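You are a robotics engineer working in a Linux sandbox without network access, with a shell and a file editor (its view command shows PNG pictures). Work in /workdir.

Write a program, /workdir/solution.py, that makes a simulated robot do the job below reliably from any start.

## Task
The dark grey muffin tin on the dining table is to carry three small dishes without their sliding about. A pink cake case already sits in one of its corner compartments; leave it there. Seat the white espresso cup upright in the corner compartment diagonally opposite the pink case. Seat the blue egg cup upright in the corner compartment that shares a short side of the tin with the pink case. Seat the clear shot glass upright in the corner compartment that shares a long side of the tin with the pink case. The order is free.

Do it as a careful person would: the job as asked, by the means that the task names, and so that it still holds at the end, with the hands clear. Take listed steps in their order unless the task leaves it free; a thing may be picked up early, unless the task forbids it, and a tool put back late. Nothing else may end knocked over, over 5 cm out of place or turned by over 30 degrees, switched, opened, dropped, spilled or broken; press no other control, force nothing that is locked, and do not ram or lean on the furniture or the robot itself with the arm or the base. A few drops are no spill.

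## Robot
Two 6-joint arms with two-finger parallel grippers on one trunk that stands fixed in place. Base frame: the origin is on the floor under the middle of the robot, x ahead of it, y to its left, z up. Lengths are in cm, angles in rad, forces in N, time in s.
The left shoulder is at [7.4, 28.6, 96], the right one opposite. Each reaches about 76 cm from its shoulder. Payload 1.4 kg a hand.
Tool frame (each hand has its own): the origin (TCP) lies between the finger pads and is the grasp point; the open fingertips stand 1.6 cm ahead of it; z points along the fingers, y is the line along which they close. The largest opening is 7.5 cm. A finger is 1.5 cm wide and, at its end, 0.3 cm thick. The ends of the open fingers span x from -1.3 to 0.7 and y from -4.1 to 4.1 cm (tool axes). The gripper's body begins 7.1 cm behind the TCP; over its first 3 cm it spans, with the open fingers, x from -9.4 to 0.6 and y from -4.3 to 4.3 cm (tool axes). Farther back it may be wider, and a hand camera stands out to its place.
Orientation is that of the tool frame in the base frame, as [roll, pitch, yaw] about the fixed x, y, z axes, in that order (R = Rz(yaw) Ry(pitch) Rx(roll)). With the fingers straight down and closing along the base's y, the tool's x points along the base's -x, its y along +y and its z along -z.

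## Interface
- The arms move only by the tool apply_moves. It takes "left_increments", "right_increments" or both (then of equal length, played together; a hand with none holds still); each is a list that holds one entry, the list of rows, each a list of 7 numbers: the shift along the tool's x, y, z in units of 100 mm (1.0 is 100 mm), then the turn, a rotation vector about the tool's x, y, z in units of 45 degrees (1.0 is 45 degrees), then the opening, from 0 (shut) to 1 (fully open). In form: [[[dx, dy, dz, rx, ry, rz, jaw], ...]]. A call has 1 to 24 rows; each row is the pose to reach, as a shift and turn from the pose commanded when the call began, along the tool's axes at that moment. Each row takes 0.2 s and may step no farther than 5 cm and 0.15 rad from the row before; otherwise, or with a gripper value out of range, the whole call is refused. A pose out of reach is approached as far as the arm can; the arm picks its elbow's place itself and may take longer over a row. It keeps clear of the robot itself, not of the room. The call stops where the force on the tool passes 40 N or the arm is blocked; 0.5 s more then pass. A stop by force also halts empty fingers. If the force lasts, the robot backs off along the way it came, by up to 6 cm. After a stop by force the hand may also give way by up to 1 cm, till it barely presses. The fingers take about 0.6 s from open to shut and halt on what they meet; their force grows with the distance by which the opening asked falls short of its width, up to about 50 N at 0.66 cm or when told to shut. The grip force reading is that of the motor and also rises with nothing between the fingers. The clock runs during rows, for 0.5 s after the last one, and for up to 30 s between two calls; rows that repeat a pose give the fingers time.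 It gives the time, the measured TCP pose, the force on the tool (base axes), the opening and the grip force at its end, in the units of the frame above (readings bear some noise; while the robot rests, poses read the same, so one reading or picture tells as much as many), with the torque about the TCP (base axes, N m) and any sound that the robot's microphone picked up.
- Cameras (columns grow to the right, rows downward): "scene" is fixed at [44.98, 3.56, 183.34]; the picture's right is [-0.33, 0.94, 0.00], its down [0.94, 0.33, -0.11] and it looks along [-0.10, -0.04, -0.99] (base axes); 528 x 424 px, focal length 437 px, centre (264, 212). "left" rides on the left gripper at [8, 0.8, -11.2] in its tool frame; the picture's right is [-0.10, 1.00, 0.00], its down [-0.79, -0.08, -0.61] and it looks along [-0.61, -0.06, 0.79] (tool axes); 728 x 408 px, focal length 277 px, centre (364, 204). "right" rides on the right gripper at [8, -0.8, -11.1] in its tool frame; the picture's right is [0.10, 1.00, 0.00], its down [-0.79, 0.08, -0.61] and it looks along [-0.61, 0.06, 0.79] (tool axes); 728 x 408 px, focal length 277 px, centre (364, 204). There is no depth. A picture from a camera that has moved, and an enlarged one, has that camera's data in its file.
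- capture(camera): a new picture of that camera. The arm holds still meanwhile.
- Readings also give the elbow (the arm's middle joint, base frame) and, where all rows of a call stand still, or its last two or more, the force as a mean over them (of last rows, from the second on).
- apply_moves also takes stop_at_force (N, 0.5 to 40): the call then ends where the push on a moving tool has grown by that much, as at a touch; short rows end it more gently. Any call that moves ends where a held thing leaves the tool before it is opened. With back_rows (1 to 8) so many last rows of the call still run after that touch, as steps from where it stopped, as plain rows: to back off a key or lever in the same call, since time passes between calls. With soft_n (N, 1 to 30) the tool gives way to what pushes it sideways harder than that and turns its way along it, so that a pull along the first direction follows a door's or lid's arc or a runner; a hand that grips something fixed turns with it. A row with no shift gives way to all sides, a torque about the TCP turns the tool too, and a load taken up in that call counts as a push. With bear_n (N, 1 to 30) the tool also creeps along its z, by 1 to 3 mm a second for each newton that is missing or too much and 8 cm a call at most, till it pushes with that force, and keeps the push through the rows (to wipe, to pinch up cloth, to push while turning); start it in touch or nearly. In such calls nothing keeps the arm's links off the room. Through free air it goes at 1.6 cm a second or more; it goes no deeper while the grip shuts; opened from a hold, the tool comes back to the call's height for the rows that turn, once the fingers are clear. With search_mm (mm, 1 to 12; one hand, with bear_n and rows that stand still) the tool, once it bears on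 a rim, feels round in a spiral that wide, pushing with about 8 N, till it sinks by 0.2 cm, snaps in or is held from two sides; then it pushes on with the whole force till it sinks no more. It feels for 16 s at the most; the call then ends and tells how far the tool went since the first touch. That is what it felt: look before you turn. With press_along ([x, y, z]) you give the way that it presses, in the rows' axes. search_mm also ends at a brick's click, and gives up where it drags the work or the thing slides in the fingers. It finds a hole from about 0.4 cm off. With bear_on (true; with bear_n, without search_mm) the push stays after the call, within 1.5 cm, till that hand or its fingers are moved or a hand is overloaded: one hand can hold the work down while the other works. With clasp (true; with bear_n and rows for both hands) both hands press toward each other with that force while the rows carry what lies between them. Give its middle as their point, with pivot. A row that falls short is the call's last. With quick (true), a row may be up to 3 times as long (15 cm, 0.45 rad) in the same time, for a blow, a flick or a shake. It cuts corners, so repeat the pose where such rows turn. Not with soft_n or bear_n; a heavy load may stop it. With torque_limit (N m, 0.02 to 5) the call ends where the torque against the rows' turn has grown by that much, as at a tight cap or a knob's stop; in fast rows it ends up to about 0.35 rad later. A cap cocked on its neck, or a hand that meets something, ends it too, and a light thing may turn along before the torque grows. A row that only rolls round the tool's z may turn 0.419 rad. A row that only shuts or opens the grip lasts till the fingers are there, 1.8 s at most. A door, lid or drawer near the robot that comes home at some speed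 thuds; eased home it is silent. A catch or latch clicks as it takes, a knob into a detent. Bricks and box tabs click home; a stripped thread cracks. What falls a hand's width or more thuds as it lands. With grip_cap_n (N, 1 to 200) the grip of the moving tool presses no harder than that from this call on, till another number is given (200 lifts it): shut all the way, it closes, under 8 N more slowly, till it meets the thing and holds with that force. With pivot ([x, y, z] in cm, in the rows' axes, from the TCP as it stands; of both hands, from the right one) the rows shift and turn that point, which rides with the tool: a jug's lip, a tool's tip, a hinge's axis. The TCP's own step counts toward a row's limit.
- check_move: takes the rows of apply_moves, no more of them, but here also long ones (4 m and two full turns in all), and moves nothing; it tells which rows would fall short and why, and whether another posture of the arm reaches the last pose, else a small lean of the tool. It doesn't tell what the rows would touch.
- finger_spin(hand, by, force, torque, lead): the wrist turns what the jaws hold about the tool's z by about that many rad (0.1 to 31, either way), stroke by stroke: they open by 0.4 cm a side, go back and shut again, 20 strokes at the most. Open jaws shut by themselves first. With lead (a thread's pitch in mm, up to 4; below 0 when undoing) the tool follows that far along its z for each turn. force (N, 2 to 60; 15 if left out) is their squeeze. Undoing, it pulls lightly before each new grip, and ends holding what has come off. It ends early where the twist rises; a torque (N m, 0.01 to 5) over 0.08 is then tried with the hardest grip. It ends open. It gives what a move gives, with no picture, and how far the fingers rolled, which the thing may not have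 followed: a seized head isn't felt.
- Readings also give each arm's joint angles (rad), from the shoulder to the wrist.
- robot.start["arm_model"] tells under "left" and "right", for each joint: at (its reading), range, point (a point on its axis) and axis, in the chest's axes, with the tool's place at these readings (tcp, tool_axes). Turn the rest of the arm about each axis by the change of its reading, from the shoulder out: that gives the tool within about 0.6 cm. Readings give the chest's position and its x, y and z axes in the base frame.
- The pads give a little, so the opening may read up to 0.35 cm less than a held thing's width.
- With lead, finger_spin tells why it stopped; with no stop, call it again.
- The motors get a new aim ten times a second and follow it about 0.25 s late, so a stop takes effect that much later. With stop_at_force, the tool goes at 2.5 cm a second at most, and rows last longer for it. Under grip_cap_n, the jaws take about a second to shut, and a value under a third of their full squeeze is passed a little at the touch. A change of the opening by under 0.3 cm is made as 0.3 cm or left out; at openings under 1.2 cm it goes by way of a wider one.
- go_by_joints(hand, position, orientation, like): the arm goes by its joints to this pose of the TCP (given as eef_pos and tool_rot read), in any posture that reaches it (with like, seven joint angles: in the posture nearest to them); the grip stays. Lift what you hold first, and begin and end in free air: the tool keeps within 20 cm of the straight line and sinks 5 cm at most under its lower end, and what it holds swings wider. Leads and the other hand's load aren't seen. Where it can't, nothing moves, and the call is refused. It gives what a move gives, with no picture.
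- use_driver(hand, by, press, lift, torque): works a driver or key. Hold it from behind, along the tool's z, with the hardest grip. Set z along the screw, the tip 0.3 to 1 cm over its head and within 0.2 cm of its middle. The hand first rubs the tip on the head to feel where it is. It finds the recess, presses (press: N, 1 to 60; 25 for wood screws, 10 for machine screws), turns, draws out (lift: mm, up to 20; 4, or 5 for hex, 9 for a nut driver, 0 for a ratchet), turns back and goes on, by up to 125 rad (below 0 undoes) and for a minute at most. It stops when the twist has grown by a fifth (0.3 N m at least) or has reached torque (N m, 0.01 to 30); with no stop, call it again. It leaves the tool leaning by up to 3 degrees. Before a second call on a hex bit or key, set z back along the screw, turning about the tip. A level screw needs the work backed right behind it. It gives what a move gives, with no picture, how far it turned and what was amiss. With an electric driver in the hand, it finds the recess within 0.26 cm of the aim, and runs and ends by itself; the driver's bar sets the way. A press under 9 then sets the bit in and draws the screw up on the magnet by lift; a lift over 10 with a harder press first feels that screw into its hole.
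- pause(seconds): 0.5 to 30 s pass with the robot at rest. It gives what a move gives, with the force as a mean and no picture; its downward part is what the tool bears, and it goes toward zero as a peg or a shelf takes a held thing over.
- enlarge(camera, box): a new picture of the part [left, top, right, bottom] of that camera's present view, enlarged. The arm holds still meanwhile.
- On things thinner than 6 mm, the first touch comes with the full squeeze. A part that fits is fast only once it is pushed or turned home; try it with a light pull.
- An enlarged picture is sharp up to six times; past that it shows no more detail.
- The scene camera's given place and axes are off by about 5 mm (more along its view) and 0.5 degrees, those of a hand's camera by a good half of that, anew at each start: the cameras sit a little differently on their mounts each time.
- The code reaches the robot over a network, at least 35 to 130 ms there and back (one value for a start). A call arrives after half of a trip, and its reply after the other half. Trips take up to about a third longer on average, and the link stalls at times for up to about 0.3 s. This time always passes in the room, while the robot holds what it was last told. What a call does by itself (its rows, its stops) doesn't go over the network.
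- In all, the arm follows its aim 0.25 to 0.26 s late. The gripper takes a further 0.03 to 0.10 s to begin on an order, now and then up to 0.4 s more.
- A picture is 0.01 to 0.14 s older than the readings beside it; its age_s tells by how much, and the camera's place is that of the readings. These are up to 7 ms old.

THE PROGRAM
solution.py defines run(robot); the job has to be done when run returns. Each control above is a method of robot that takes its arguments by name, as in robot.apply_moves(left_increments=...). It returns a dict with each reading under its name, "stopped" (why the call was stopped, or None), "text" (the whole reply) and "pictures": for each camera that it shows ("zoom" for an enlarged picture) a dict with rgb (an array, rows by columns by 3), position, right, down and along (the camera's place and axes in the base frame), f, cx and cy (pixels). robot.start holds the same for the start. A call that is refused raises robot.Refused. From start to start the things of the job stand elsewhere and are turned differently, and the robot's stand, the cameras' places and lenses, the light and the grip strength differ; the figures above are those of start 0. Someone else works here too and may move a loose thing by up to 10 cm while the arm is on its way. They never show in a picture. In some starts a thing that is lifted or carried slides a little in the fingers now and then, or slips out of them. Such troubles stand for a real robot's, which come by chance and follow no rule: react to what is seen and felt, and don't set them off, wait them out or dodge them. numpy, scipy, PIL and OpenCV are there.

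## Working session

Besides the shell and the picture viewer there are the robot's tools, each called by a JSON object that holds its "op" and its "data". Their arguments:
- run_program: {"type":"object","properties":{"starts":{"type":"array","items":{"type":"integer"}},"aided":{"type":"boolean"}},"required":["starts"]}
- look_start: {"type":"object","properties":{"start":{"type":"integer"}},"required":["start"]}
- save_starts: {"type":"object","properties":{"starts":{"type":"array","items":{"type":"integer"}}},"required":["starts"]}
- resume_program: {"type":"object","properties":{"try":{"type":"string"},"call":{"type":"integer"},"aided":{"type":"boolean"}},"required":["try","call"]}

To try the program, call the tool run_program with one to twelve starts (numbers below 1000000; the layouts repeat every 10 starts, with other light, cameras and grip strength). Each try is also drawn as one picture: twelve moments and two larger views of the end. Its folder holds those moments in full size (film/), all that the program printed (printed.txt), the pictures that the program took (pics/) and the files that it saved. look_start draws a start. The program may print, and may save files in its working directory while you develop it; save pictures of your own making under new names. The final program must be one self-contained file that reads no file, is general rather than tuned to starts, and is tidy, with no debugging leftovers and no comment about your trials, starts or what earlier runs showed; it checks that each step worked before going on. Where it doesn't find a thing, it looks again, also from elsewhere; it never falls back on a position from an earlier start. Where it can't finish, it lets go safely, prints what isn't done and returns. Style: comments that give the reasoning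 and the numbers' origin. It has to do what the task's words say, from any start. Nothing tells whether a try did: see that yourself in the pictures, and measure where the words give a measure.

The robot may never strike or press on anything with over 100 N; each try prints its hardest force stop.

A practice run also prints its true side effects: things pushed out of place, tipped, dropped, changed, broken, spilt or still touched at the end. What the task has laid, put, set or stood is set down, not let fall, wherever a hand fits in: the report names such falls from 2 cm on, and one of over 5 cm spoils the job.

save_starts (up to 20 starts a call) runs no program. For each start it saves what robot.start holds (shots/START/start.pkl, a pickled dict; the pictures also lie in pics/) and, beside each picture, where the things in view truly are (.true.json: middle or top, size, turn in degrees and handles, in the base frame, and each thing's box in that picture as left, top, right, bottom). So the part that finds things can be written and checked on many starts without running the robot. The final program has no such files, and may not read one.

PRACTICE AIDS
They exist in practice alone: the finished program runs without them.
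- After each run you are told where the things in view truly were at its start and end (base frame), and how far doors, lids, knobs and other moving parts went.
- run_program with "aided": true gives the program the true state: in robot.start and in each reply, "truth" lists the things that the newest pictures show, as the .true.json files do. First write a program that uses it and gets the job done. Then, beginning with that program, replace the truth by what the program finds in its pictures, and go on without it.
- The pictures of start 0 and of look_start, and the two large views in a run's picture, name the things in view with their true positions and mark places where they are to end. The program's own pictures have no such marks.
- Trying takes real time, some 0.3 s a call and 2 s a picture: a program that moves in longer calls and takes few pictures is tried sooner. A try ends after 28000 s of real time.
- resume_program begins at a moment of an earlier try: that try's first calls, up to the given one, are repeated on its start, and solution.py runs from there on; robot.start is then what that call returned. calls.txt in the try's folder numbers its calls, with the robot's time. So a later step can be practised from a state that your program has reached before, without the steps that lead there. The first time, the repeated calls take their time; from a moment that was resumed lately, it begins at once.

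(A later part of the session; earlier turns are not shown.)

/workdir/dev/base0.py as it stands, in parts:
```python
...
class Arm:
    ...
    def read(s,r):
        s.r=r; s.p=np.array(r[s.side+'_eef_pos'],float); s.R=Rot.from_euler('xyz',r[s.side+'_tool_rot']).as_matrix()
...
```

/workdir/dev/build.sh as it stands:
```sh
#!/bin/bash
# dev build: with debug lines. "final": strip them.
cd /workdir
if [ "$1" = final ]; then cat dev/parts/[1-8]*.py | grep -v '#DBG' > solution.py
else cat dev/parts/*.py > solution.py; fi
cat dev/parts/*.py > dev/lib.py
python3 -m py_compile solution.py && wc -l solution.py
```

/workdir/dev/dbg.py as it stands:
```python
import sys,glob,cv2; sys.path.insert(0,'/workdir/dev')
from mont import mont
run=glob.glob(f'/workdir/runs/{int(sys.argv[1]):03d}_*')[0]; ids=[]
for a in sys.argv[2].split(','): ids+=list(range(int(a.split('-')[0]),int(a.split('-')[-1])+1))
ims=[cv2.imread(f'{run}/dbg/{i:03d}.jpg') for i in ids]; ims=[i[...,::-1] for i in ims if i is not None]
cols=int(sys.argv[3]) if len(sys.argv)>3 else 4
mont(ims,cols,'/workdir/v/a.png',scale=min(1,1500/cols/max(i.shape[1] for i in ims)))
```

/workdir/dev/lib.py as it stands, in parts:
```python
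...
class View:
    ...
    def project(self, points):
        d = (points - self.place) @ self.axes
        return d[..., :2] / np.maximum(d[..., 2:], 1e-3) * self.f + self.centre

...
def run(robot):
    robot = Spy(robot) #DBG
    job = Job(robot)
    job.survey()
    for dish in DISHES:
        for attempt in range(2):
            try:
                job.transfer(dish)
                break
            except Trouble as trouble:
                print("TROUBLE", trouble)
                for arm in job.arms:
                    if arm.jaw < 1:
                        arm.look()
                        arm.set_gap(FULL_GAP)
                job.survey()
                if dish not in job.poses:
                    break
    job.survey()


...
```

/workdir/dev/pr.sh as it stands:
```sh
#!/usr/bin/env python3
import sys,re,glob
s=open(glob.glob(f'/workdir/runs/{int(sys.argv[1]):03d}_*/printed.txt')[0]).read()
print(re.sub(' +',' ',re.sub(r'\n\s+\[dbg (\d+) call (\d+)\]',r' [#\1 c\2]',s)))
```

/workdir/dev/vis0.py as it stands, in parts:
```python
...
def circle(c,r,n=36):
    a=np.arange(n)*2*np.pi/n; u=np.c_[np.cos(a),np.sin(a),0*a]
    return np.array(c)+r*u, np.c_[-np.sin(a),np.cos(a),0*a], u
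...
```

```bash
cd /workdir; ls runs; python3 - <<'E'
import re
for d in ('008_start0','008_start3'):
    s=open(f'runs/{d}/printed.txt').read()
    s=re.sub(' +',' ',re.sub(r'\n\s+\[dbg (\d+) call (\d+)\]',r' [#\1 c\2]',s))
    print(d); print(s[:s.find('egg cup left')])
E
```

```text
002_start5
003_start0
004_start0
005_start1
005_start2
007_start0
008_start0
008_start3
008_start4
008_start0
 TRUTH espresso cup [48.4, -28.3, 78.8] tilt 0
 TRUTH egg cup [51.1, 31.4, 78.4] tilt 0
 TRUTH shot glass [36.9, -27.0, 78.8] tilt 0
 TRUTH cake case [40.7, 7.0, 78.1] tilt 0
 TRUTH muffin tin [49.0, -5.0, 77.7] tilt 0
 move left [23.4 50.7 98. ] miss [-0.36 -0.34 -0.07] gap 7.49
tin Tin(centre=array([48.94972021, -4.91388762, 79.35 ]), axes=array([[-0.00392114, 0.99999231, 0. ],
 [-0.99999231, -0.00392114, 0. ]]))
 fit egg cup 0.91 n149 at [50.91 31.47 81.29] moved [ 0.01 -0.13 0.49] axis [ 0.2 -0.3] [#0 c3]
 fit espresso cup 0.94 n139 at [ 48.47 -28.13 81.87] moved [-0.03 0.27 0.37] axis [0.1 0. ] [#1 c4]
 fit shot glass 0.69 n147 at [ 36.97 -26.96 81.35] moved [-0.13 -0.66 -0.15] axis [0.5 1.2] [#2 c5]
 move right [42.9 -8.4 93. ] miss [0.11 0.24 0.15] gap 7.49
 fingers 0.74 [-0.42 0.35 0.13]
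 align right 0.81 n254 rot [-2.9 1. -1. ] shift [-0.01 -0.2 -0.16] [#3 c7]
espresso cup right lean 20.0
 move right [ 44.9 -28.3 90.2] miss [0.08 0.09 0. ] gap 7.49
 fingers 0.85 [-0.41 0.35 0.19]
 align right 0.86 n236 rot [-0.2 0.1 -0.3] shift [-0.05 0.02 -0.24] [#4 c9]
 fit espresso cup 0.86 n140 at [ 48.48 -28.22 81.5 ] moved [ 0.01 -0.08 -0.37] axis [ 0.3 -0.3] [#5 c9]
 fit espresso cup 0.88 n140 at [ 48.47 -28.14 81.54] moved [-0.01 0.07 0.04] axis [ 0.4 -0.1] [#6 c10]
 move right [ 46.7 -28.2 84.7] miss [-0.19 -0.06 -0.16] gap 7.49
 fingers 0.80 [-0.42 0.35 0.17]
 align right 0.91 n171 rot [-0. 0. 0.] shift [ 0.04 0.06 -0.04] [#7 c12]
 fit espresso cup 0.80 n150 at [ 48.48 -28.18 81.53] moved [ 0.01 -0.04 -0. ] axis [ 0.5 -0.1] [#8 c12]
 fit espresso cup 0.84 n150 at [ 48.48 -28.18 81.54] moved [0. 0. 0.01] axis [ 0.5 -0.1] [#9 c13]
 move right [ 47.9 -28.2 81.4] miss [ 0.34 -0.09 0.21] gap 7.49
 move right [ 47.9 -28.2 81.4] miss [-0.23 0.09 -0.33] gap 7.49
 move right [ 47.9 -28.2 81.4] miss [-0.07 -0.11 0.09] gap 7.49
 fingers 0.87 [-0.42 0.35 0.19]
 align right 0.93 n124 rot [ 0. -0.1 0. ] shift [0.05 0.05 0.01] [#10 c17]
 fit espresso cup 0.72 n150 at [ 48.48 -28.2 81.55] moved [-0. -0.02 0.01] axis [ 0.6 -0.1] [#11 c17]
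 fit espresso cup 0.78 n149 at [ 48.46 -28.2 81.56] moved [-0.02 -0. 0. ] axis [ 0.5 -0.1] [#12 c18]
 grip error [ 0.11 -0.07 -0.09]
 TRUTH espresso cup [48.4, -28.5, 78.8] tilt 0
 gap 5.86
 TRUTH espresso cup [53.0, -26.4, 78.9] tilt 86
STOP stopped in row 6 (right hand): the held thing left the tool; the commanded pose is now the measured one []
TROUBLE the arm was stopped
 move right [ 45.8 -28.4 90. ] miss [ 0.04 -0.06 -0.08] gap 7.49
 move right [ 23.3 -50.7 98. ] miss [-0.22 0.35 -0.06] gap 7.49
tin Tin(centre=array([48.95078145, -4.89993564, 79.35 ]), axes=array([[-0.00363726, 0.99999339, 0. ],
 [-0.99999339, -0.00363726, 0. ]]))
 fit egg cup 0.90 n149 at [50.9 31.46 81.25] moved [ 0. -0.14 0.45] axis [ 0.2 -0.4] [#13 c26]
 fit espresso cup 0.32 n138 at [ 52.96 -25.62 81.54] moved [0.26 0.08 0.04] axis [-1.1 -0.2] [#14 c27]
 fit espresso cup 0.31 n134 at [70.13 33.52 81.45] moved [ 0.33 0.12 -0.05] axis [-1.2 -0.8] [#15 c28]
 fit shot glass 0.71 n147 at [ 36.96 -26.95 81.36] moved [-0.14 -0.35 -0.14] axis [0.4 1.2] [#16 c29]
shot glass right lean 14.999999999999998
 move right [ 34.2 -27.3 89.6] miss [-0.37 -0.16 -0.43] gap 7.49
 fingers 0.76 [-0.42 0.35 0.17]
 align right 0.87 n173 rot [-0. 0.3 0.2] shift [-0.07 -0.04 0. ] [#17 c31]
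 fit shot glass 0.65 n149 at [ 37.17 -26.93 81.52] moved [0.2 0.02 0.17] axis [0.4 0.9] [#18 c31]
 fit shot glass 0.68 n149 at [ 37. -27.04 81.68] moved [-0.17 -0.11 0.16] axis [0.2 0.2] [#19 c32]
 move right [ 35.7 -27.2 84.7] miss [-0.02 -0.06 -0.08] gap 7.49
 fingers 0.85 [-0.42 0.35 0.18]
 align right 0.87 n152 rot [ 0.1 0. -0.3] shift [ 0.01 -0.07 -0.01] [#20 c34]
 fit shot glass 0.53 n149 at [ 37.33 -26.92 81.46] moved [ 0.33 0.12 -0.22] axis [0.5 0. ] [#21 c34]
 fit shot glass 0.64 n149 at [ 37.01 -26.96 81.64] moved [-0.31 -0.04 0.18] axis [0.2 0.1] [#22 c35]
 move right [ 36.6 -27. 81.2] miss [0.04 0.01 0.02] gap 7.49
 fingers 0.86 [-0.43 0.35 0.18]
 align right 0.88 n130 rot [ 0. -0. -0.1] shift [ 0.01 0.06 -0.02] [#23 c37]
 fit shot glass 0.62 n149 at [ 37.38 -26.94 81.48] moved [ 0.37 0.02 -0.16] axis [ 0.4 -0.2] [#24 c37]
 fit shot glass 0.65 n149 at [ 36.98 -27. 81.69] moved [-0.4 -0.07 0.21] axis [ 0.1 -0.2] [#25 c38]
 grip error [-0.02 -0.01 0.01]
 gap 4.42
 TRUTH shot glass [36.6, -27.1, 83.3] tilt 1
 move right [ 36.4 -27. 85.6] miss [-0.12 -0.08 0.03] gap 4.37
 align right 0.89 n193 rot [-0.2 -0.1 0.4] shift [-0.02 0.04 0.1 ] [#26 c41]
 fit shot glass 0.66 n105 at [ 36.89 -27.06 86.03] moved [ 0.08 0.01 -0.14] axis [-1.3 0.2] [#27 c42]
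 held [-0.7 0. -0.33] [-0.228 0.004 -0.974] foot-seat [ -3.68 -10.15 4.08]
 TRUTH shot glass [40.2, -17.1, 83.5] tilt 1
 move right [ 40. -17.2 85.7] miss [ 0.02 -0. -0. ] gap 4.37
 TRUTH shot glass [40.2, -17.0, 83.5] tilt 1
 align right 0.87 n129 rot [0.2 0. 0. ] shift [ 0.06 -0.03 0.04] [#28 c44]
 fit shot glass 0.71 n104 at [ 40.42 -16.91 86.2 ] moved [-0.02 -0.01 0.02] axis [-1.5 -0.3] [#29 c45]
 held [-0.68 -0.01 -0.36] [-0.225 -0. -0.974] foot-seat [-0.12 0.05 4.25]
 TRUTH shot glass [40.1, -17.0, 80.3] tilt 1
 move right [ 40. -17.2 82.6] miss [-0.15 -0.09 -0.13] gap 4.37
 align right 0.84 n116 rot [-0. -0. -0.3] shift [ 0.09 -0.17 -0.04] [#30 c47]
 TRUTH shot glass [40.0, -17.0, 80.2] tilt 1
 fit shot glass 0.69 n103 at [ 40.25 -16.89 83.04] moved [-0.02 0.01 0.02] axis [-1.6 -0.4] [#31 c48]
 held [-0.68 0.01 -0.38] [-0.224 0.004 -0.975] foot-seat [-0.29 0.08 1.09]
 TRUTH shot glass [40.4, -17.0, 79.2] tilt 1
 TRUTH cake case [40.7, 7.0, 78.2] tilt 0
 move right [ 40. -17.2 81.3] miss [0.08 0.09 0.16] gap 4.37
 align right 0.85 n111 rot [0.1 0.1 0. ] shift [ 0.01 0.02 -0.02] [#32 c50]
 fit shot glass 0.67 n104 at [ 40.55 -16.87 81.92] moved [ 0.03 0.01 -0.05] axis [-1.4 -0.2] [#33 c51]
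 held [-0.7 0.01 -0.32] [-0.234 0.005 -0.972] foot-seat [-0.02 0.08 -0.03]
 TRUTH shot glass [40.4, -17.0, 79.2] tilt 0
 move right [ 38.5 -17.7 87. ] miss [0.21 0.01 0.22] gap 5.88
 fingers 0.71 [-0.4 0.34 0.11]
 align right 0.81 n171 rot [-0. -0.1 -0.1] shift [-0.03 -0.06 0.07] [#34 c55]
 fit shot glass 0.71 n149 at [ 40.65 -16.85 81.8 ] moved [-0.04 0.08 -0.15] axis [ 0.5 -1.4] [#35 c55]
 fit shot glass 0.69 n149 at [ 40.48 -16.94 81.91] moved [-0.17 -0.08 0.11] axis [-1.9 -0.5] [#36 c56]
 move right [ 37.7 -18. 90. ] miss [0.16 0.02 0.17] gap 7.49
 move right [ 23.3 -50.7 98. ] miss [-0.3 0.3 0.29] gap 7.49
 move left [43.5 -0.5 93. ] miss [-0.2 0.05 -0.03] gap 7.49
 fingers 0.73 [-0.41 -0.09 0.08]
 align left 0.84 n261 rot [0.8 3.9 2.8] shift [ 0.01 0.76 -0.39] [#37 c60]

008_start3
 TRUTH espresso cup [50.4, -28.3, 78.8] tilt 0
 TRUTH egg cup [43.2, 24.0, 78.4] tilt 0
 TRUTH shot glass [36.9, -27.9, 78.8] tilt 0
 TRUTH cake case [40.7, 7.0, 78.1] tilt 0
 TRUTH muffin tin [49.0, -5.0, 77.7] tilt 0
 move left [23.4 50.7 98. ] miss [-0.33 -0.37 -0.1 ] gap 7.5
 move right [ 23.3 -50.7 98. ] miss [ 0.04 -0.04 0.05] gap 7.5
tin Tin(centre=array([49.55190089, -5.33198781, 79.35 ]), axes=array([[ 0.00560077, 0.99998432, 0. ],
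 [-0.99998432, 0.00560077, 0. ]]))
 fit egg cup 0.90 n146 at [43.91 23.7 81.12] moved [ 0.21 -0.1 0.32] axis [-0.2 0.2] [#0 c4]
 fit espresso cup 0.95 n139 at [ 50.84 -28.55 82.07] moved [-0.06 0.15 0.57] axis [-0.3 0.5] [#1 c5]
 fit shot glass 0.72 n148 at [ 37.31 -28.15 81.81] moved [-0.09 -0.35 0.31] axis [-0.1 0.5] [#2 c6]
 move right [43.5 -8.8 93. ] miss [-0.03 -0.11 0.04] gap 7.5
 fingers 0.64 [0.21 0.23 0.29]
 align right 0.81 n259 rot [-1.1 -0.4 0.4] shift [-0.55 0.36 -0.01] [#3 c8]
espresso cup right lean 17.5
 move right [ 47.7 -28.7 90.5] miss [-0.05 -0.07 -0.22] gap 7.5
 fingers 0.80 [0.21 0.23 0.34]
 align right 0.88 n223 rot [-0.4 0.2 -0.5] shift [ 0.12 -0.17 -0.17] [#4 c10]
 fit espresso cup 0.90 n140 at [ 50.89 -28.61 81.42] moved [ 0.05 -0.06 -0.65] axis [ 0.3 -0. ] [#5 c10]
 fit espresso cup 0.88 n140 at [ 50.88 -28.62 81.47] moved [-0.01 -0. 0.05] axis [ 0.5 -0.2] [#6 c11]
 move right [ 49.3 -28.7 84.7] miss [-0.24 -0.08 -0.11] gap 7.5
 fingers 0.77 [0.2 0.23 0.33]
 align right 0.90 n167 rot [ 0.1 0.1 -0. ] shift [ 0.01 0.08 -0.06] [#7 c13]
 fit espresso cup 0.80 n150 at [ 50.87 -28.61 81.48] moved [-0. 0. 0.02] axis [ 0.5 -0.3] [#8 c13]
 fit espresso cup 0.84 n150 at [ 50.86 -28.61 81.51] moved [-0.01 0.01 0.03] axis [ 0.4 -0.2] [#9 c14]
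 move right [ 50.4 -28.6 81.4] miss [0.31 0.14 0.21] gap 7.5
 move right [ 50.4 -28.6 81.4] miss [-0.37 -0.13 -0.38] gap 7.5
 move right [ 50.4 -28.6 81.4] miss [0.33 0.28 0. ] gap 7.5
 fingers 0.85 [0.21 0.23 0.32]
 align right 0.91 n119 rot [ 0.1 -0.1 0.2] shift [0.04 0.16 0.1 ] [#10 c18]
 fit espresso cup 0.79 n150 at [ 50.87 -28.6 81.51] moved [ 0. 0.01 -0. ] axis [ 0.6 -0.1] [#11 c18]
 fit espresso cup 0.82 n149 at [ 50.85 -28.6 81.52] moved [-0.02 -0.01 0.01] axis [ 0.4 -0.1] [#12 c19]
 grip error [-0.26 0.12 0.16]
 TRUTH espresso cup [50.4, -28.2, 78.8] tilt 0
 gap 6.11
 TRUTH espresso cup [50.1, -28.3, 83.0] tilt 2
 move right [ 50.9 -28.6 86.1] miss [-0.32 -0.18 -0.49] gap 6.11
 align right 0.91 n158 rot [-0.1 -0. -0.3] shift [-0.02 -0.2 0.01] [#13 c22]
 fit espresso cup 0.79 n112 at [ 50.67 -28.59 85.75] moved [ 0.05 0.01 -0.02] axis [2.1 0.7] [#14 c23]
 held [-0.1 0. -0.13] [-0.321 0.009 -0.947] foot-seat [ -7.31 -11.27 3.81]
 TRUTH espresso cup [57.1, -17.6, 83.2] tilt 2
 move right [ 57.8 -17.3 86.1] miss [-0.2 -0.15 -0.27] gap 6.11
 align right 0.86 n151 rot [ 0.2 -0.1 0.4] shift [-0.02 0.41 0.14] [#15 c25]
 fit espresso cup 0.83 n114 at [ 57.68 -17.9 85.87] moved [-0.02 -0. 0.01] axis [1.9 1.3] [#16 c26]
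 held [-0.08 0.01 -0.15] [-0.322 0.01 -0.947] foot-seat [-0.28 -0.64 3.92]
 TRUTH espresso cup [57.2, -17.1, 80.3] tilt 1
 TRUTH cake case [40.7, 7.0, 78.2] tilt 0
 move right [ 57.9 -17.3 83. ] miss [-0.2 -0.08 -0.23] gap 6.11
 TRUTH espresso cup [57.2, -17.0, 80.2] tilt 2
 move right [ 57.9 -17.3 83. ] miss [-0.12 0.06 -0.22] gap 6.11
 TRUTH espresso cup [57.2, -17.0, 80.0] tilt 2
 TRUTH cake case [40.6, 7.0, 78.2] tilt 0
 move right [ 57.9 -17.3 83. ] miss [-0.1 -0.02 -0.4 ] gap 6.11
 align right 0.91 n128 rot [ 0. -0. -0.] shift [ 0.06 -0.01 0.01] [#17 c30]
 fit espresso cup 0.87 n113 at [ 57.73 -17.32 82.76] moved [-0. -0. 0.01] axis [1.3 1.2] [#18 c31]
 held [-0.08 0. -0.15] [-0.322 0.01 -0.947] foot-seat [-0.18 -0.06 0.82]
 TRUTH espresso cup [57.3, -17.0, 79.9] tilt 1
 TRUTH cake case [40.6, 7.0, 78.3] tilt 0
 move right [ 57.9 -17.3 81.6] miss [-0.04 -0.14 0.64] gap 6.11
 align right 0.91 n128 rot [ 0.1 0.1 -0. ] shift [ 0.01 -0.11 -0.06] [#19 c33]
 fit espresso cup 0.89 n112 at [ 57.81 -17.32 82.63] moved [-0. 0. 0.05] axis [1.2 1. ] [#20 c34]
 held [-0.09 0.01 -0.2 ] [-0.332 0.01 -0.943] foot-seat [-0.08 -0.04 0.68]
 move right [ 56. -17.7 88.1] miss [-0.04 0.01 0.16] gap 7.5
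 fingers 0.91 [0.21 0.23 0.36]
 align right 0.83 n166 rot [-0.1 -0.1 -0.1] shift [-0.06 -0.11 0.06] [#21 c38]
 fit espresso cup 0.91 n139 at [ 57.82 -17.3 82.58] moved [0.03 0.08 0.63] axis [1.7 0.9] [#22 c38]
 fit espresso cup 0.87 n139 at [ 57.85 -17.28 82.55] moved [ 0.03 0.01 -0.03] axis [1.3 0.9] [#23 c39]
 move right [ 54.9 -18. 90. ] miss [-0.04 0.06 0.08] gap 7.5
shot glass right lean 14.999999999999998
 move right [ 34.6 -28.3 90.1] miss [ 0.28 -0.14 0.33] gap 7.5
 align right 0.86 n216 rot [-0.1 0.3 -0.1] shift [-0.06 -0.27 -0.4 ] [#24 c42]
 fit shot glass 0.70 n149 at [ 37.46 -28.17 81.52] moved [ 0.15 -0.02 -0.29] axis [-0.4 0.6] [#25 c42]
 fit shot glass 0.70 n150 at [ 37.38 -28.19 81.62] moved [-0.08 -0.02 0.1 ] axis [ 0.2 -0.1] [#26 c43]
 TRUTH shot glass [44.2, -26.9, 78.8] tilt 0
 move right [ 36.1 -28.3 84.6] miss [ 0.07 -0.02 0.25] gap 7.5
 align right 0.90 n167 rot [ 0. 0.1 -0. ] shift [-0.02 -0. 0.03] [#27 c45]
 fit shot glass 0.11 n150 at [ 38.03 -28.22 83.15] moved [ 0.65 -0.03 1.53] axis [ 0.1 -0.1] [#28 c45]
 fit shot glass 0.14 n150 at [ 37.6 -28.09 83.42] moved [-0.43 0.13 0.27] axis [0.1 0.1] [#29 c46]
TROUBLE dish not seen
 move right [ 34.5 -28.4 90. ] miss [ 0.07 -0.03 0.11] gap 7.5
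 move right [ 23.3 -50.7 98. ] miss [0.13 0.04 0.61] gap 7.5
tin Tin(centre=array([49.53631806, -5.31814116, 79.35 ]), axes=array([[ 0.00476226, 0.99998866, 0. ],
 [-0.99998866, 0.00476226, 0. ]]))
 fit egg cup 0.89 n146 at [43.92 23.69 81.15] moved [ 0.22 -0.11 0.35] axis [-0.2 0.2] [#30 c50]
 fit espresso cup 0.91 n136 at [ 57.85 -17.25 82.94] moved [0.07 0.11 0.99] axis [0.4 1.4] [#31 c51]
 fit shot glass 0.70 n147 at [ 44.63 -27.17 81.43] moved [ 0.03 -0.57 -0.07] axis [0. 1.7] [#32 c52]
shot glass right lean 14.999999999999998
 move right [ 41.9 -27.4 89.7] miss [0.09 0.1 0.13] gap 7.5
 align right 0.89 n250 rot [-0.2 -0.1 0.2] shift [0.02 0.19 0.08] [#33 c54]
 fit shot glass 0.66 n149 at [ 45. -27.05 81.22] moved [ 0.36 0.12 -0.2 ] axis [0. 1.1] [#34 c54]
 fit shot glass 0.60 n149 at [ 44.92 -26.98 81.29] moved [-0.08 0.07 0.06] axis [-0.7 0.9] [#35 c55]
 move right [ 43.6 -27.1 84.3] miss [0.05 0.04 0.08] gap 7.5
 align right 0.90 n196 rot [ 0. -0. -0.] shift [-0.02 0.03 0.02] [#36 c57]
 fit shot glass 0.56 n149 at [ 45.15 -27.04 81.21] moved [ 0.23 -0.06 -0.08] axis [-0.2 0.2] [#37 c57]
 fit shot glass 0.64 n149 at [ 44.71 -27.13 81.51] moved [-0.44 -0.09 0.3 ] axis [0.1 0. ] [#38 c58]
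 move right [ 44.3 -27.2 81.1] miss [-0.01 -0.11 0.08] gap 7.5
 align right 0.89 n156 rot [ 0.1 0. -0.2] shift [ 0.03 -0.17 -0.04] [#39 c60]
 fit shot glass 0.58 n150 at [ 44.9 -27.04 81.54] moved [0.2 0.09 0.03] axis [ 0.4 -0.6] [#40 c60]
 fit shot glass 0.65 n150 at [ 44.66 -27.14 81.59] moved [-0.25 -0.1 0.05] axis [ 0.3 -0.3] [#41 c61]
 grip error [-0.02 0.03 -0.04]
 TRUTH shot glass [44.2, -27.0, 78.8] tilt 0
 gap 4.26
 TRUTH shot glass [44.0, -26.8, 83.3] tilt 1
 move right [ 44.2 -27.2 85.7] miss [-0.09 0.1 -0.11] gap 4.26
 align right 0.89 n228 rot [ 0. -0.1 -0. ] shift [0. 0.02 0.09] [#42 c64]
 fit shot glass 0.71 n105 at [ 44.85 -27.08 85.84] moved [ 0.3 0.03 -0.23] axis [-0.3 -0.7] [#43 c65]
 held [-0.78 0. -0.13] [-0.241 -0.01 -0.97 ] foot-seat [ 3.7 -9.73 3.89]
 TRUTH shot glass [40.4, -17.2, 83.5] tilt 0
 move right [ 40.4 -17.6 85.9] miss [ 0.13 0.14 -0.12] gap 4.26
 align right 0.88 n133 rot [0.2 0. 0.3] shift [ 0.01 0.15 -0.03] [#44 c67]
 fit shot glass 0.78 n101 at [ 41.21 -17.38 86.16] moved [-0.01 0.01 0.01] axis [-0.8 -0.8] [#45 c68]
 held [-0.77 0.02 -0.14] [-0.238 -0.011 -0.971] foot-seat [ 0.12 -0.02 4.21]
 TRUTH shot glass [40.1, -17.1, 80.3] tilt 1
 move right [ 40.4 -17.6 82.8] miss [-0.14 0.06 -0.19] gap 4.26
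 align right 0.83 n116 rot [ 0.1 0.1 -0.1] shift [-0.01 -0.03 -0.01] [#46 c70]
 fit shot glass 0.73 n100 at [ 40.97 -17.28 82.99] moved [ 0.02 -0. -0.02] axis [-0.5 -1.2] [#47 c71]
 held [-0.78 0.01 -0.12] [-0.239 -0.014 -0.971] foot-seat [-0.16 0.11 1.04]
 TRUTH shot glass [40.3, -17.1, 79.2] tilt 0
 move right [ 40.4 -17.6 81.5] miss [-0.01 0.04 -0.01] gap 4.26
 align right 0.86 n111 rot [ 0. 0. -0.1] shift [ 0.04 -0.02 -0.04] [#48 c73]
 fit shot glass 0.54 n106 at [ 41.12 -17.15 81.79] moved [ 0.09 0.19 -0.08] axis [-1.2 0.2] [#49 c74]
 held [-0.9 0.16 -0.01] [-0.242 0.01 -0.97 ] foot-seat [ 0.05 0.11 -0.16]
 TRUTH shot glass [40.2, -17.1, 79.2] tilt 0
 move right [ 38.9 -18.1 87.2] miss [0.28 0.13 0.22] gap 5.86
 align right 0.84 n158 rot [-0. -0. 0.1] shift [-0.04 -0.05 0.03] [#50 c78]
 fit shot glass 0.62 n149 at [ 41.15 -17.26 81.7 ] moved [-0.03 0.02 -0.25] axis [-4.2 1.5] [#51 c78]
 fit shot glass 0.69 n149 at [ 40.79 -17.41 81.96] moved [-0.36 -0.15 0.26] axis [-1.7 -0.2] [#52 c79]
 move right [ 38.2 -18.4 90. ] miss [0.13 0.08 0.17] gap 7.46
 move right [ 23.3 -50.7 98. ] miss [-0.19 0.47 0.09] gap 7.46
 move left [44.1 -0.9 93. ] miss [0.04 0.43 0.09] gap 7.5
 fingers 0.78 [-0.07 -0.06 -0.07]
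 align left 0.81 n258 rot [ 3.1 1.7 -1. ] shift [-0.41 0.96 -0.2 ] [#53 c83]
```

View /workdir/runs/008_start0/film.png

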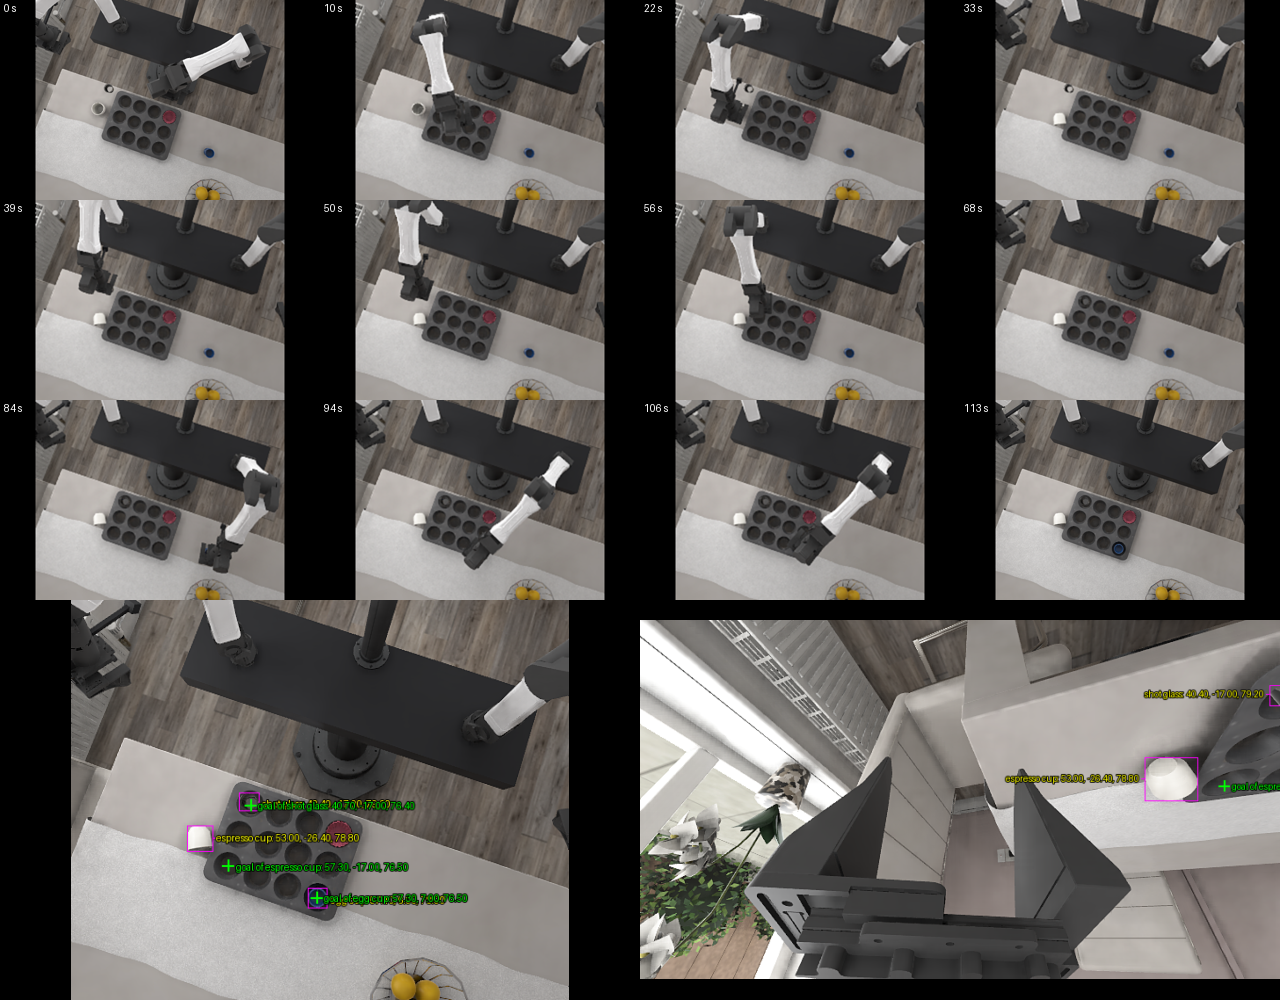

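```bash
cd /workdir; python3 - <<'E'
import re,glob
for p in glob.glob('dev/parts/[1-8]*.py'):
    s=open(p).read()
    s='\n'.join(l.replace('print(','log(') if '#DBG' in l else l for l in s.split('\n'))
    s=s.replace('print("TROUBLE", trouble)','log("TROUBLE", trouble) #DBG')
    open(p,'w').write(s)
open('dev/parts/90_debug.py','w').write('''

def log(*a):
    with open("log.txt", "a") as f:
        print(*a, file=f)


_shown = [0]
def show(tag, view, points):
    import os
    os.makedirs("dbg", exist_ok=True)
    im = view.rgb.copy()
    im[view.free == 0] //= 2
    for p in view.project(points):
        if abs(p).max() < 3000:
            cv2.circle(im, (int(p[0] * 8), int(p[1] * 8)), 8, (0, 255, 0), -1, cv2.LINE_AA, 3)
    cv2.putText(im, f"{_shown[0]} c{Spy.calls} {tag}", (4, view.size[1] - 8), 0, 0.7, (255, 255, 0), 2)
    cv2.imwrite(f"dbg/{_shown[0]:03d}.jpg", im[..., ::-1], [cv2.IMWRITE_JPEG_QUALITY, 85])
    log(f"      [dbg {_shown[0]} call {Spy.calls}]")
    _shown[0] += 1


class Spy:
    calls = 0
    truth = {}
    def __init__(self, robot):
        self.r, self.start, self.Refused, self.last = robot, robot.start, robot.Refused, {}
        self.note(robot.start)
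    def note(self, reply):
        import json
        for t in reply.get("truth") or []:
            if "centre" in t and t["name"] in ("espresso cup", "shot glass", "egg cup", "muffin tin", "cake case"):
                now = (*t["centre"], t["tilt"])
                Spy.truth[t["name"]] = t
                if self.last.get(t["name"]) != now:
                    self.last[t["name"]] = now
                    log(f"      TRUTH {t['name']} {t['centre']} tilt {t['tilt']} c{Spy.calls}")
        if Spy.truth:
            with open("truth.jsonl", "a") as f:
                print(json.dumps([Spy.calls, Spy.truth]), file=f)
        for line in reply["text"].split("\\n"):
            if "sound" in line or "heard" in line:
                log("      TEXT", line)
        if reply.get("stopped"):
            log("      STOPPED", reply["stopped"], f"c{Spy.calls}", reply.get("left_finger_gap"), reply.get("right_finger_gap"))
    def __getattr__(self, name):
        def call(**kw):
            Spy.calls += 1
            reply = getattr(self.r, name)(**kw)
            self.note(reply)
            return reply
        return call
''')
open('dev/pr.sh','w').write('''#!/usr/bin/env python3
import sys,re,glob
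s=open(glob.glob(f'/workdir/runs/{int(sys.argv[1]):03d}_start{sys.argv[2]}/log.txt')[0]).read()
print(re.sub(' +',' ',re.sub(r'\\n\\s+\\[dbg (\\d+) call (\\d+)\\]',r' [#\\1 c\\2]',s)))
''')
s=open('dev/dbg.py').read()
s=s.replace("_*')[0]","_start{sys.argv[2]}')[0]").replace("sys.argv[3]) if len(sys.argv)>3","sys.argv[4]) if len(sys.argv)>4").replace("for a in sys.argv[2]","for a in sys.argv[3]")
open('dev/dbg.py','w').write(s)
E
dev/build.sh; python3 -c "
import pickle;st=pickle.load(open('shots/0/start.pkl','rb'));print(st['arm_model']['right'])"; cat shots/0/pics/000_scene.true.json | head -c 1500; ls runs/008_start0/pics | head -20
```

```text
892 solution.py
{'at': [-0.73496, 0.07784, 0.0, 1.78268, 1.27671, 1.58232, -0.73112], 'range': [[-2.58309, 3.01942], [-1.53589, 2.05949], [0.0, 0.0], [0.03491, 3.05433], [-1.53589, 1.53589], [0.03491, 3.10669], [-2.05949, 2.05949]], 'point': [[6.0, -30.0, -4.09], [7.49, -31.34, 0.0], [7.49, -31.34, 0.0], [9.01, -32.72, 26.32], [27.7, -49.61, 25.07], [30.65, -52.28, 17.69], [27.7, -49.67, 14.14]], 'axis': [[0.0, 0.0, 1.0], [0.6706, 0.7418, 0.0], [0.0, 0.0, 0.0], [0.6706, 0.7418, 0.0], [0.6706, 0.7418, 0.0], [-0.7418, 0.6706, -0.0043], [-0.0046, -0.0115, -0.9999]], 'slides': [False, False, False, False, False, False, False], 'tcp': [23.24, -49.81, 1.06], 'tool_axes': [[-1.0, 0.0039, 0.0045], [0.0038, 0.9999, -0.0115], [-0.0046, -0.0115, -0.9999]]}
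{"time_s": 0.0, "things": [{"name": "espresso cup", "centre": [48.4, -28.3, 78.8], "size": [6.2, 5.9, 5.5], "yaw": -71.0, "tilt": 0, "foot_top_z": [76.0, 81.5], "box": [119, 217, 148, 244]}, {"name": "muffin tin", "top": [57.3, -17.0, 76.5], "size": [3.1, 3.1], "yaw": -90.0}, {"name": "egg cup", "centre": [51.1, 31.4, 78.4], "size": [4.6, 4.6, 4.8], "yaw": -68.0, "tilt": 0, "foot_top_z": [76.0, 80.8], "box": [357, 314, 380, 335]}, {"name": "muffin tin", "top": [57.3, 7.0, 76.5], "size": [3.1, 3.1], "yaw": -90.0}, {"name": "shot glass", "centre": [36.9, -27.0, 78.8], "size": [4.6, 4.4, 5.5], "yaw": 161.0, "tilt": 0, "foot_top_z": [76.0, 81.5], "box": [145, 177, 166, 197]}, {"name": "muffin tin", "top": [40.7, -17.0, 76.4], "size": [3.1, 3.1], "yaw": -90.0}, {"name": "cake case", "centre": [40.7, 7.0, 78.1], "size": [6.4, 6.4, 3.0], "yaw": -90.0, "tilt": 0, "foot_top_z": [76.6, 79.6], "box": [270, 234, 297, 262]}, {"name": "muffin tin", "centre": [49.0, -5.0, 77.7], "size": [35.0, 26.5, 3.3], "yaw": -90.0, "tilt": 0, "foot_top_z": [76.0, 79.5], "box": [140, 193, 309, 340]}]}000_left.json
000_left.png
000_right.json
000_right.png
000_scene.json
000_scene.png
002_scene.json
002_scene.png
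003_zoom.json
003_zoom.png
004_zoom.json
004_zoom.png
005_zoom.json
005_zoom.png
008_right.json
008_right.png
010_right.json
010_right.png
011_zoom.json
011_zoom.png
```

{"op": "run_program", "data": {"starts": [10,11,12,13,14,15,16,17,18,19,1,2], "aided": true}}

```text
start 10: the program ran to its end; ended at 152 s after 121 calls; force stops 0; side effects: none; picture: runs/009_start10/film.png
truly, at the start (base frame, cm): espresso cup middle [48.4, -28.3, 78.8], turned -71.0 degrees; muffin tin top [57.3, -17.0, 76.5], turned -90.0 degrees; egg cup middle [51.1, 31.4, 78.4], turned -68.0 degrees; muffin tin top [57.3, 7.0, 76.5], turned -90.0 degrees; shot glass middle [36.9, -27.0, 78.8], turned 161.0 degrees; muffin tin top [40.7, -17.0, 76.4], turned -90.0 degrees; cake case middle [40.7, 7.0, 78.1], turned -90.0 degrees; muffin tin middle [49.0, -5.0, 77.7], turned -90.0 degrees
truly, at the end (base frame, cm): espresso cup middle [57.2, -17.2, 79.9], turned -59.0 degrees; muffin tin top [57.2, -17.2, 76.5], turned -90.0 degrees; egg cup middle [57.4, 6.8, 78.9], turned -89.0 degrees; muffin tin top [57.3, 6.8, 76.5], turned -90.0 degrees; shot glass middle [40.1, -17.2, 79.2], turned 171.0 degrees; muffin tin top [40.6, -17.2, 76.4], turned -90.0 degrees

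start 11: the program ran to its end; ended at 121 s after 103 calls; force stops 0; side effects: none; picture: runs/009_start11/film.png
truly, at the start (base frame, cm): espresso cup middle [46.0, -29.0, 78.8], turned -90.0 degrees; muffin tin top [52.3, -17.0, 76.5], turned -90.0 degrees; egg cup middle [44.1, 19.1, 78.4], turned 95.0 degrees; muffin tin top [52.3, 7.0, 76.5], turned -90.0 degrees; shot glass middle [38.1, -30.1, 78.8], turned -90.0 degrees; muffin tin top [35.7, -17.0, 76.4], turned -90.0 degrees; cake case middle [35.7, 7.0, 78.1], turned -90.0 degrees; muffin tin middle [44.0, -5.0, 77.7], turned -90.0 degrees
truly, at the end (base frame, cm): espresso cup middle [52.3, -16.9, 79.9], turned -76.0 degrees; muffin tin top [52.3, -17.0, 76.5], turned -90.0 degrees; egg cup middle [52.2, 6.9, 78.9], turned 85.0 degrees; muffin tin top [52.3, 7.0, 76.5], turned -90.0 degrees; shot glass middle [35.2, -17.2, 79.2], turned -66.0 degrees; muffin tin top [35.7, -17.0, 76.4], turned -90.0 degrees

start 12: the program ran to its end; ended at 133 s after 110 calls; force stops 0; side effects: none; picture: runs/009_start12/film.png
truly, at the start (base frame, cm): espresso cup middle [49.5, -27.2, 78.8], turned -7.0 degrees; muffin tin top [57.3, -17.0, 76.5], turned -90.0 degrees; egg cup middle [54.2, 25.1, 78.4], turned 67.0 degrees; muffin tin top [57.3, 7.0, 76.5], turned -90.0 degrees; shot glass middle [38.2, -30.4, 78.8], turned 142.0 degrees; muffin tin top [40.7, -17.0, 76.4], turned -90.0 degrees; cake case middle [40.7, 7.0, 78.1], turned -90.0 degrees; muffin tin middle [49.0, -5.0, 77.7], turned -90.0 degrees
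truly, at the end (base frame, cm): espresso cup middle [57.3, -17.0, 79.9], turned 4.0 degrees; muffin tin top [57.3, -17.0, 76.5], turned -90.0 degrees; egg cup middle [57.4, 6.9, 78.9], turned 48.0 degrees; muffin tin top [57.3, 7.0, 76.5], turned -90.0 degrees; shot glass middle [40.5, -17.1, 79.2], turned 164.0 degrees; muffin tin top [40.6, -17.0, 76.4], turned -90.0 degrees

start 13: the program ran to its end; ended at 145 s after 120 calls; force stops 0; side effects: none; picture: runs/009_start13/film.png
truly, at the start (base frame, cm): espresso cup middle [50.4, -28.3, 78.8], turned 94.0 degrees; muffin tin top [57.3, -17.0, 76.5], turned -90.0 degrees; egg cup middle [43.2, 24.0, 78.4], turned -103.0 degrees; muffin tin top [57.3, 7.0, 76.5], turned -90.0 degrees; shot glass middle [36.9, -27.9, 78.8], turned -173.0 degrees; muffin tin top [40.7, -17.0, 76.4], turned -90.0 degrees; cake case middle [40.7, 7.0, 78.1], turned -90.0 degrees; muffin tin middle [49.0, -5.0, 77.7], turned -90.0 degrees
truly, at the end (base frame, cm): espresso cup middle [57.3, -17.0, 79.9], turned 111.0 degrees; muffin tin top [57.3, -17.0, 76.5], turned -90.0 degrees; egg cup middle [57.2, 6.8, 78.9], turned -118.0 degrees; muffin tin top [57.3, 7.0, 76.5], turned -90.0 degrees; shot glass middle [40.2, -17.0, 79.2], turned -147.0 degrees; muffin tin top [40.7, -17.0, 76.4], turned -90.0 degrees

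start 14: the program ran to its end; ended at 147 s after 113 calls; force stops 0; side effects: none; picture: runs/009_start14/film.png
truly, at the start (base frame, cm): espresso cup middle [46.0, -28.2, 78.8], turned 49.0 degrees; muffin tin top [52.3, -17.0, 76.5], turned -90.0 degrees; egg cup middle [48.7, 32.4, 78.4], turned 135.0 degrees; muffin tin top [52.3, 7.0, 76.5], turned -90.0 degrees; shot glass middle [32.9, -30.1, 78.8], turned -16.0 degrees; muffin tin top [35.7, -17.0, 76.4], turned -90.0 degrees; cake case middle [35.7, 7.0, 78.1], turned -90.0 degrees; muffin tin middle [44.0, -5.0, 77.7], turned -90.0 degrees
truly, at the end (base frame, cm): espresso cup middle [52.3, -17.0, 79.9], turned 74.0 degrees; muffin tin top [52.3, -17.0, 76.5], turned -90.0 degrees; egg cup middle [52.4, 7.0, 78.9], turned 106.0 degrees; muffin tin top [52.3, 7.0, 76.5], turned -90.0 degrees; shot glass middle [35.3, -17.2, 79.2], turned 8.0 degrees; muffin tin top [35.7, -17.0, 76.4], turned -90.0 degrees

start 15: the program ran to its end; ended at 131 s after 103 calls; force stops 0; side effects: none; picture: runs/009_start15/film.png
truly, at the start (base frame, cm): espresso cup middle [39.0, -23.0, 78.8], turned 85.0 degrees; muffin tin top [52.3, -12.0, 76.5], turned -90.0 degrees; egg cup middle [45.1, 36.9, 78.4], turned -1.0 degrees; muffin tin top [52.3, 12.0, 76.5], turned -90.0 degrees; shot glass middle [34.2, -30.4, 78.8], turned -87.0 degrees; muffin tin top [35.7, -12.0, 76.4], turned -90.0 degrees; cake case middle [35.7, 12.0, 78.1], turned -90.0 degrees; muffin tin middle [44.0, 0.0, 77.7], turned -90.0 degrees
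truly, at the end (base frame, cm): espresso cup middle [52.3, -12.0, 79.9], turned 94.0 degrees; muffin tin top [52.3, -12.0, 76.5], turned -90.0 degrees; egg cup middle [52.3, 11.7, 78.9], turned -32.0 degrees; muffin tin top [52.3, 12.0, 76.5], turned -90.0 degrees; shot glass middle [35.4, -12.2, 79.2], turned -55.0 degrees; muffin tin top [35.7, -12.0, 76.4], turned -90.0 degrees; cake case middle [35.7, 12.0, 78.3], turned -90.0 degrees

start 16: the program ran to its end; ended at 134 s after 105 calls; force stops 0; side effects: none; picture: runs/009_start16/film.png
truly, at the start (base frame, cm): espresso cup middle [49.7, -27.9, 78.8], turned -25.0 degrees; muffin tin top [57.3, -17.0, 76.5], turned -90.0 degrees; egg cup middle [49.8, 18.5, 78.4], turned -174.0 degrees; muffin tin top [57.3, 7.0, 76.5], turned -90.0 degrees; shot glass middle [39.4, -33.0, 78.8], turned 104.0 degrees; muffin tin top [40.7, -17.0, 76.4], turned -90.0 degrees; cake case middle [40.7, 7.0, 78.1], turned -90.0 degrees; muffin tin middle [49.0, -5.0, 77.7], turned -90.0 degrees
truly, at the end (base frame, cm): espresso cup middle [57.1, -16.9, 79.9], turned -15.0 degrees; muffin tin top [57.1, -16.9, 76.5], turned -90.0 degrees; egg cup middle [57.3, 6.9, 78.9], turned -176.0 degrees; muffin tin top [57.3, 7.1, 76.5], turned -90.0 degrees; shot glass middle [40.3, -16.9, 79.2], turned 131.0 degrees; muffin tin top [40.5, -16.8, 76.4], turned -90.0 degrees

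start 17: the program ran to its end; ended at 120 s after 97 calls; force stops 0; side effects: egg cup tipped; picture: runs/009_start17/film.png
truly, at the start (base frame, cm): espresso cup middle [52.1, -28.9, 78.8], turned 97.0 degrees; muffin tin top [62.3, -17.0, 76.5], turned -90.0 degrees; egg cup middle [54.4, 29.4, 78.4], turned -28.0 degrees; muffin tin top [62.3, 7.0, 76.5], turned -90.0 degrees; shot glass middle [44.5, -34.0, 78.8], turned 80.0 degrees; muffin tin top [45.7, -17.0, 76.4], turned -90.0 degrees; cake case middle [45.7, 7.0, 78.1], turned -90.0 degrees; muffin tin middle [54.0, -5.0, 77.7], turned -90.0 degrees
truly, at the end (base frame, cm): espresso cup middle [62.3, -17.0, 79.9], turned 109.0 degrees; muffin tin top [62.3, -17.0, 76.5], turned -90.0 degrees; egg cup middle [55.9, 17.6, 78.2], turned -12.0 degrees; muffin tin top [62.3, 7.0, 76.5], turned -90.0 degrees; shot glass middle [45.4, -17.1, 79.2], turned 104.0 degrees; muffin tin top [45.7, -17.0, 76.4], turned -90.0 degrees

start 18: the program ran to its end; ended at 130 s after 108 calls; force stops 0; side effects: none; picture: runs/009_start18/film.png
truly, at the start (base frame, cm): espresso cup middle [51.0, -29.0, 78.8], turned -90.0 degrees; muffin tin top [57.3, -17.0, 76.5], turned -90.0 degrees; egg cup middle [42.0, 32.2, 78.4], turned -100.0 degrees; muffin tin top [57.3, 7.0, 76.5], turned -90.0 degrees; shot glass middle [38.5, -35.2, 78.8], turned 155.0 degrees; muffin tin top [40.7, -17.0, 76.4], turned -90.0 degrees; cake case middle [40.7, 7.0, 78.1], turned -90.0 degrees; muffin tin middle [49.0, -5.0, 77.7], turned -90.0 degrees
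truly, at the end (base frame, cm): espresso cup middle [57.3, -16.9, 79.9], turned -77.0 degrees; muffin tin top [57.3, -17.0, 76.5], turned -90.0 degrees; egg cup middle [57.1, 7.1, 78.9], turned -128.0 degrees; muffin tin top [57.2, 7.0, 76.5], turned -90.0 degrees; shot glass middle [40.2, -17.2, 79.2], turned -175.0 degrees; muffin tin top [40.6, -17.0, 76.4], turned -90.0 degrees

start 19: the program ran to its end; ended at 137 s after 106 calls; force stops 0; side effects: none; picture: runs/009_start19/film.png
truly, at the start (base frame, cm): espresso cup middle [48.8, -26.9, 78.8], turned 90.0 degrees; muffin tin top [57.3, -17.0, 76.5], turned -90.0 degrees; egg cup middle [42.7, 30.1, 78.4], turned -47.0 degrees; muffin tin top [57.3, 7.0, 76.5], turned -90.0 degrees; shot glass middle [41.2, -29.7, 78.8], turned -95.0 degrees; muffin tin top [40.7, -17.0, 76.4], turned -90.0 degrees; cake case middle [40.7, 7.0, 78.1], turned -90.0 degrees; muffin tin middle [49.0, -5.0, 77.7], turned -90.0 degrees
truly, at the end (base frame, cm): espresso cup middle [57.3, -16.9, 79.9], turned 100.0 degrees; muffin tin top [57.3, -16.9, 76.5], turned -90.0 degrees; egg cup middle [57.1, 7.1, 78.9], turned -72.0 degrees; muffin tin top [57.2, 7.1, 76.5], turned -90.0 degrees; shot glass middle [40.6, -17.1, 79.2], turned -76.0 degrees; muffin tin top [40.7, -17.0, 76.4], turned -90.0 degrees

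start 1: the program ran to its end; ended at 137 s after 114 calls; force stops 0; side effects: none; picture: runs/009_start1/film.png
truly, at the start (base frame, cm): espresso cup middle [46.0, -29.0, 78.8], turned -90.0 degrees; muffin tin top [52.3, -17.0, 76.5], turned -90.0 degrees; egg cup middle [44.1, 19.1, 78.4], turned 95.0 degrees; muffin tin top [52.3, 7.0, 76.5], turned -90.0 degrees; shot glass middle [38.1, -30.1, 78.8], turned -90.0 degrees; muffin tin top [35.7, -17.0, 76.4], turned -90.0 degrees; cake case middle [35.7, 7.0, 78.1], turned -90.0 degrees; muffin tin middle [44.0, -5.0, 77.7], turned -90.0 degrees
truly, at the end (base frame, cm): espresso cup middle [52.3, -17.0, 79.9], turned -75.0 degrees; muffin tin top [52.4, -17.0, 76.5], turned -90.0 degrees; egg cup middle [52.4, 7.0, 78.9], turned 84.0 degrees; muffin tin top [52.3, 7.0, 76.5], turned -90.0 degrees; shot glass middle [35.3, -17.1, 79.2], turned -48.0 degrees; muffin tin top [35.7, -17.0, 76.4], turned -90.0 degrees

start 2: the program ran to its end; ended at 122 s after 99 calls; force stops 0; side effects: egg cup tipped; picture: runs/009_start2/film.png
truly, at the start (base frame, cm): espresso cup middle [49.5, -27.2, 78.8], turned -7.0 degrees; muffin tin top [57.3, -17.0, 76.5], turned -90.0 degrees; egg cup middle [54.2, 25.1, 78.4], turned 67.0 degrees; muffin tin top [57.3, 7.0, 76.5], turned -90.0 degrees; shot glass middle [38.2, -30.4, 78.8], turned 142.0 degrees; muffin tin top [40.7, -17.0, 76.4], turned -90.0 degrees; cake case middle [40.7, 7.0, 78.1], turned -90.0 degrees; muffin tin middle [49.0, -5.0, 77.7], turned -90.0 degrees
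truly, at the end (base frame, cm): espresso cup middle [57.2, -17.0, 79.9], turned 4.0 degrees; muffin tin top [57.3, -17.0, 76.5], turned -90.0 degrees; egg cup middle [60.1, 23.9, 78.2], turned 101.0 degrees; muffin tin top [57.3, 7.0, 76.5], turned -90.0 degrees; shot glass middle [40.2, -17.0, 79.2], turned 164.0 degrees; muffin tin top [40.6, -17.0, 76.4], turned -90.0 degrees
```

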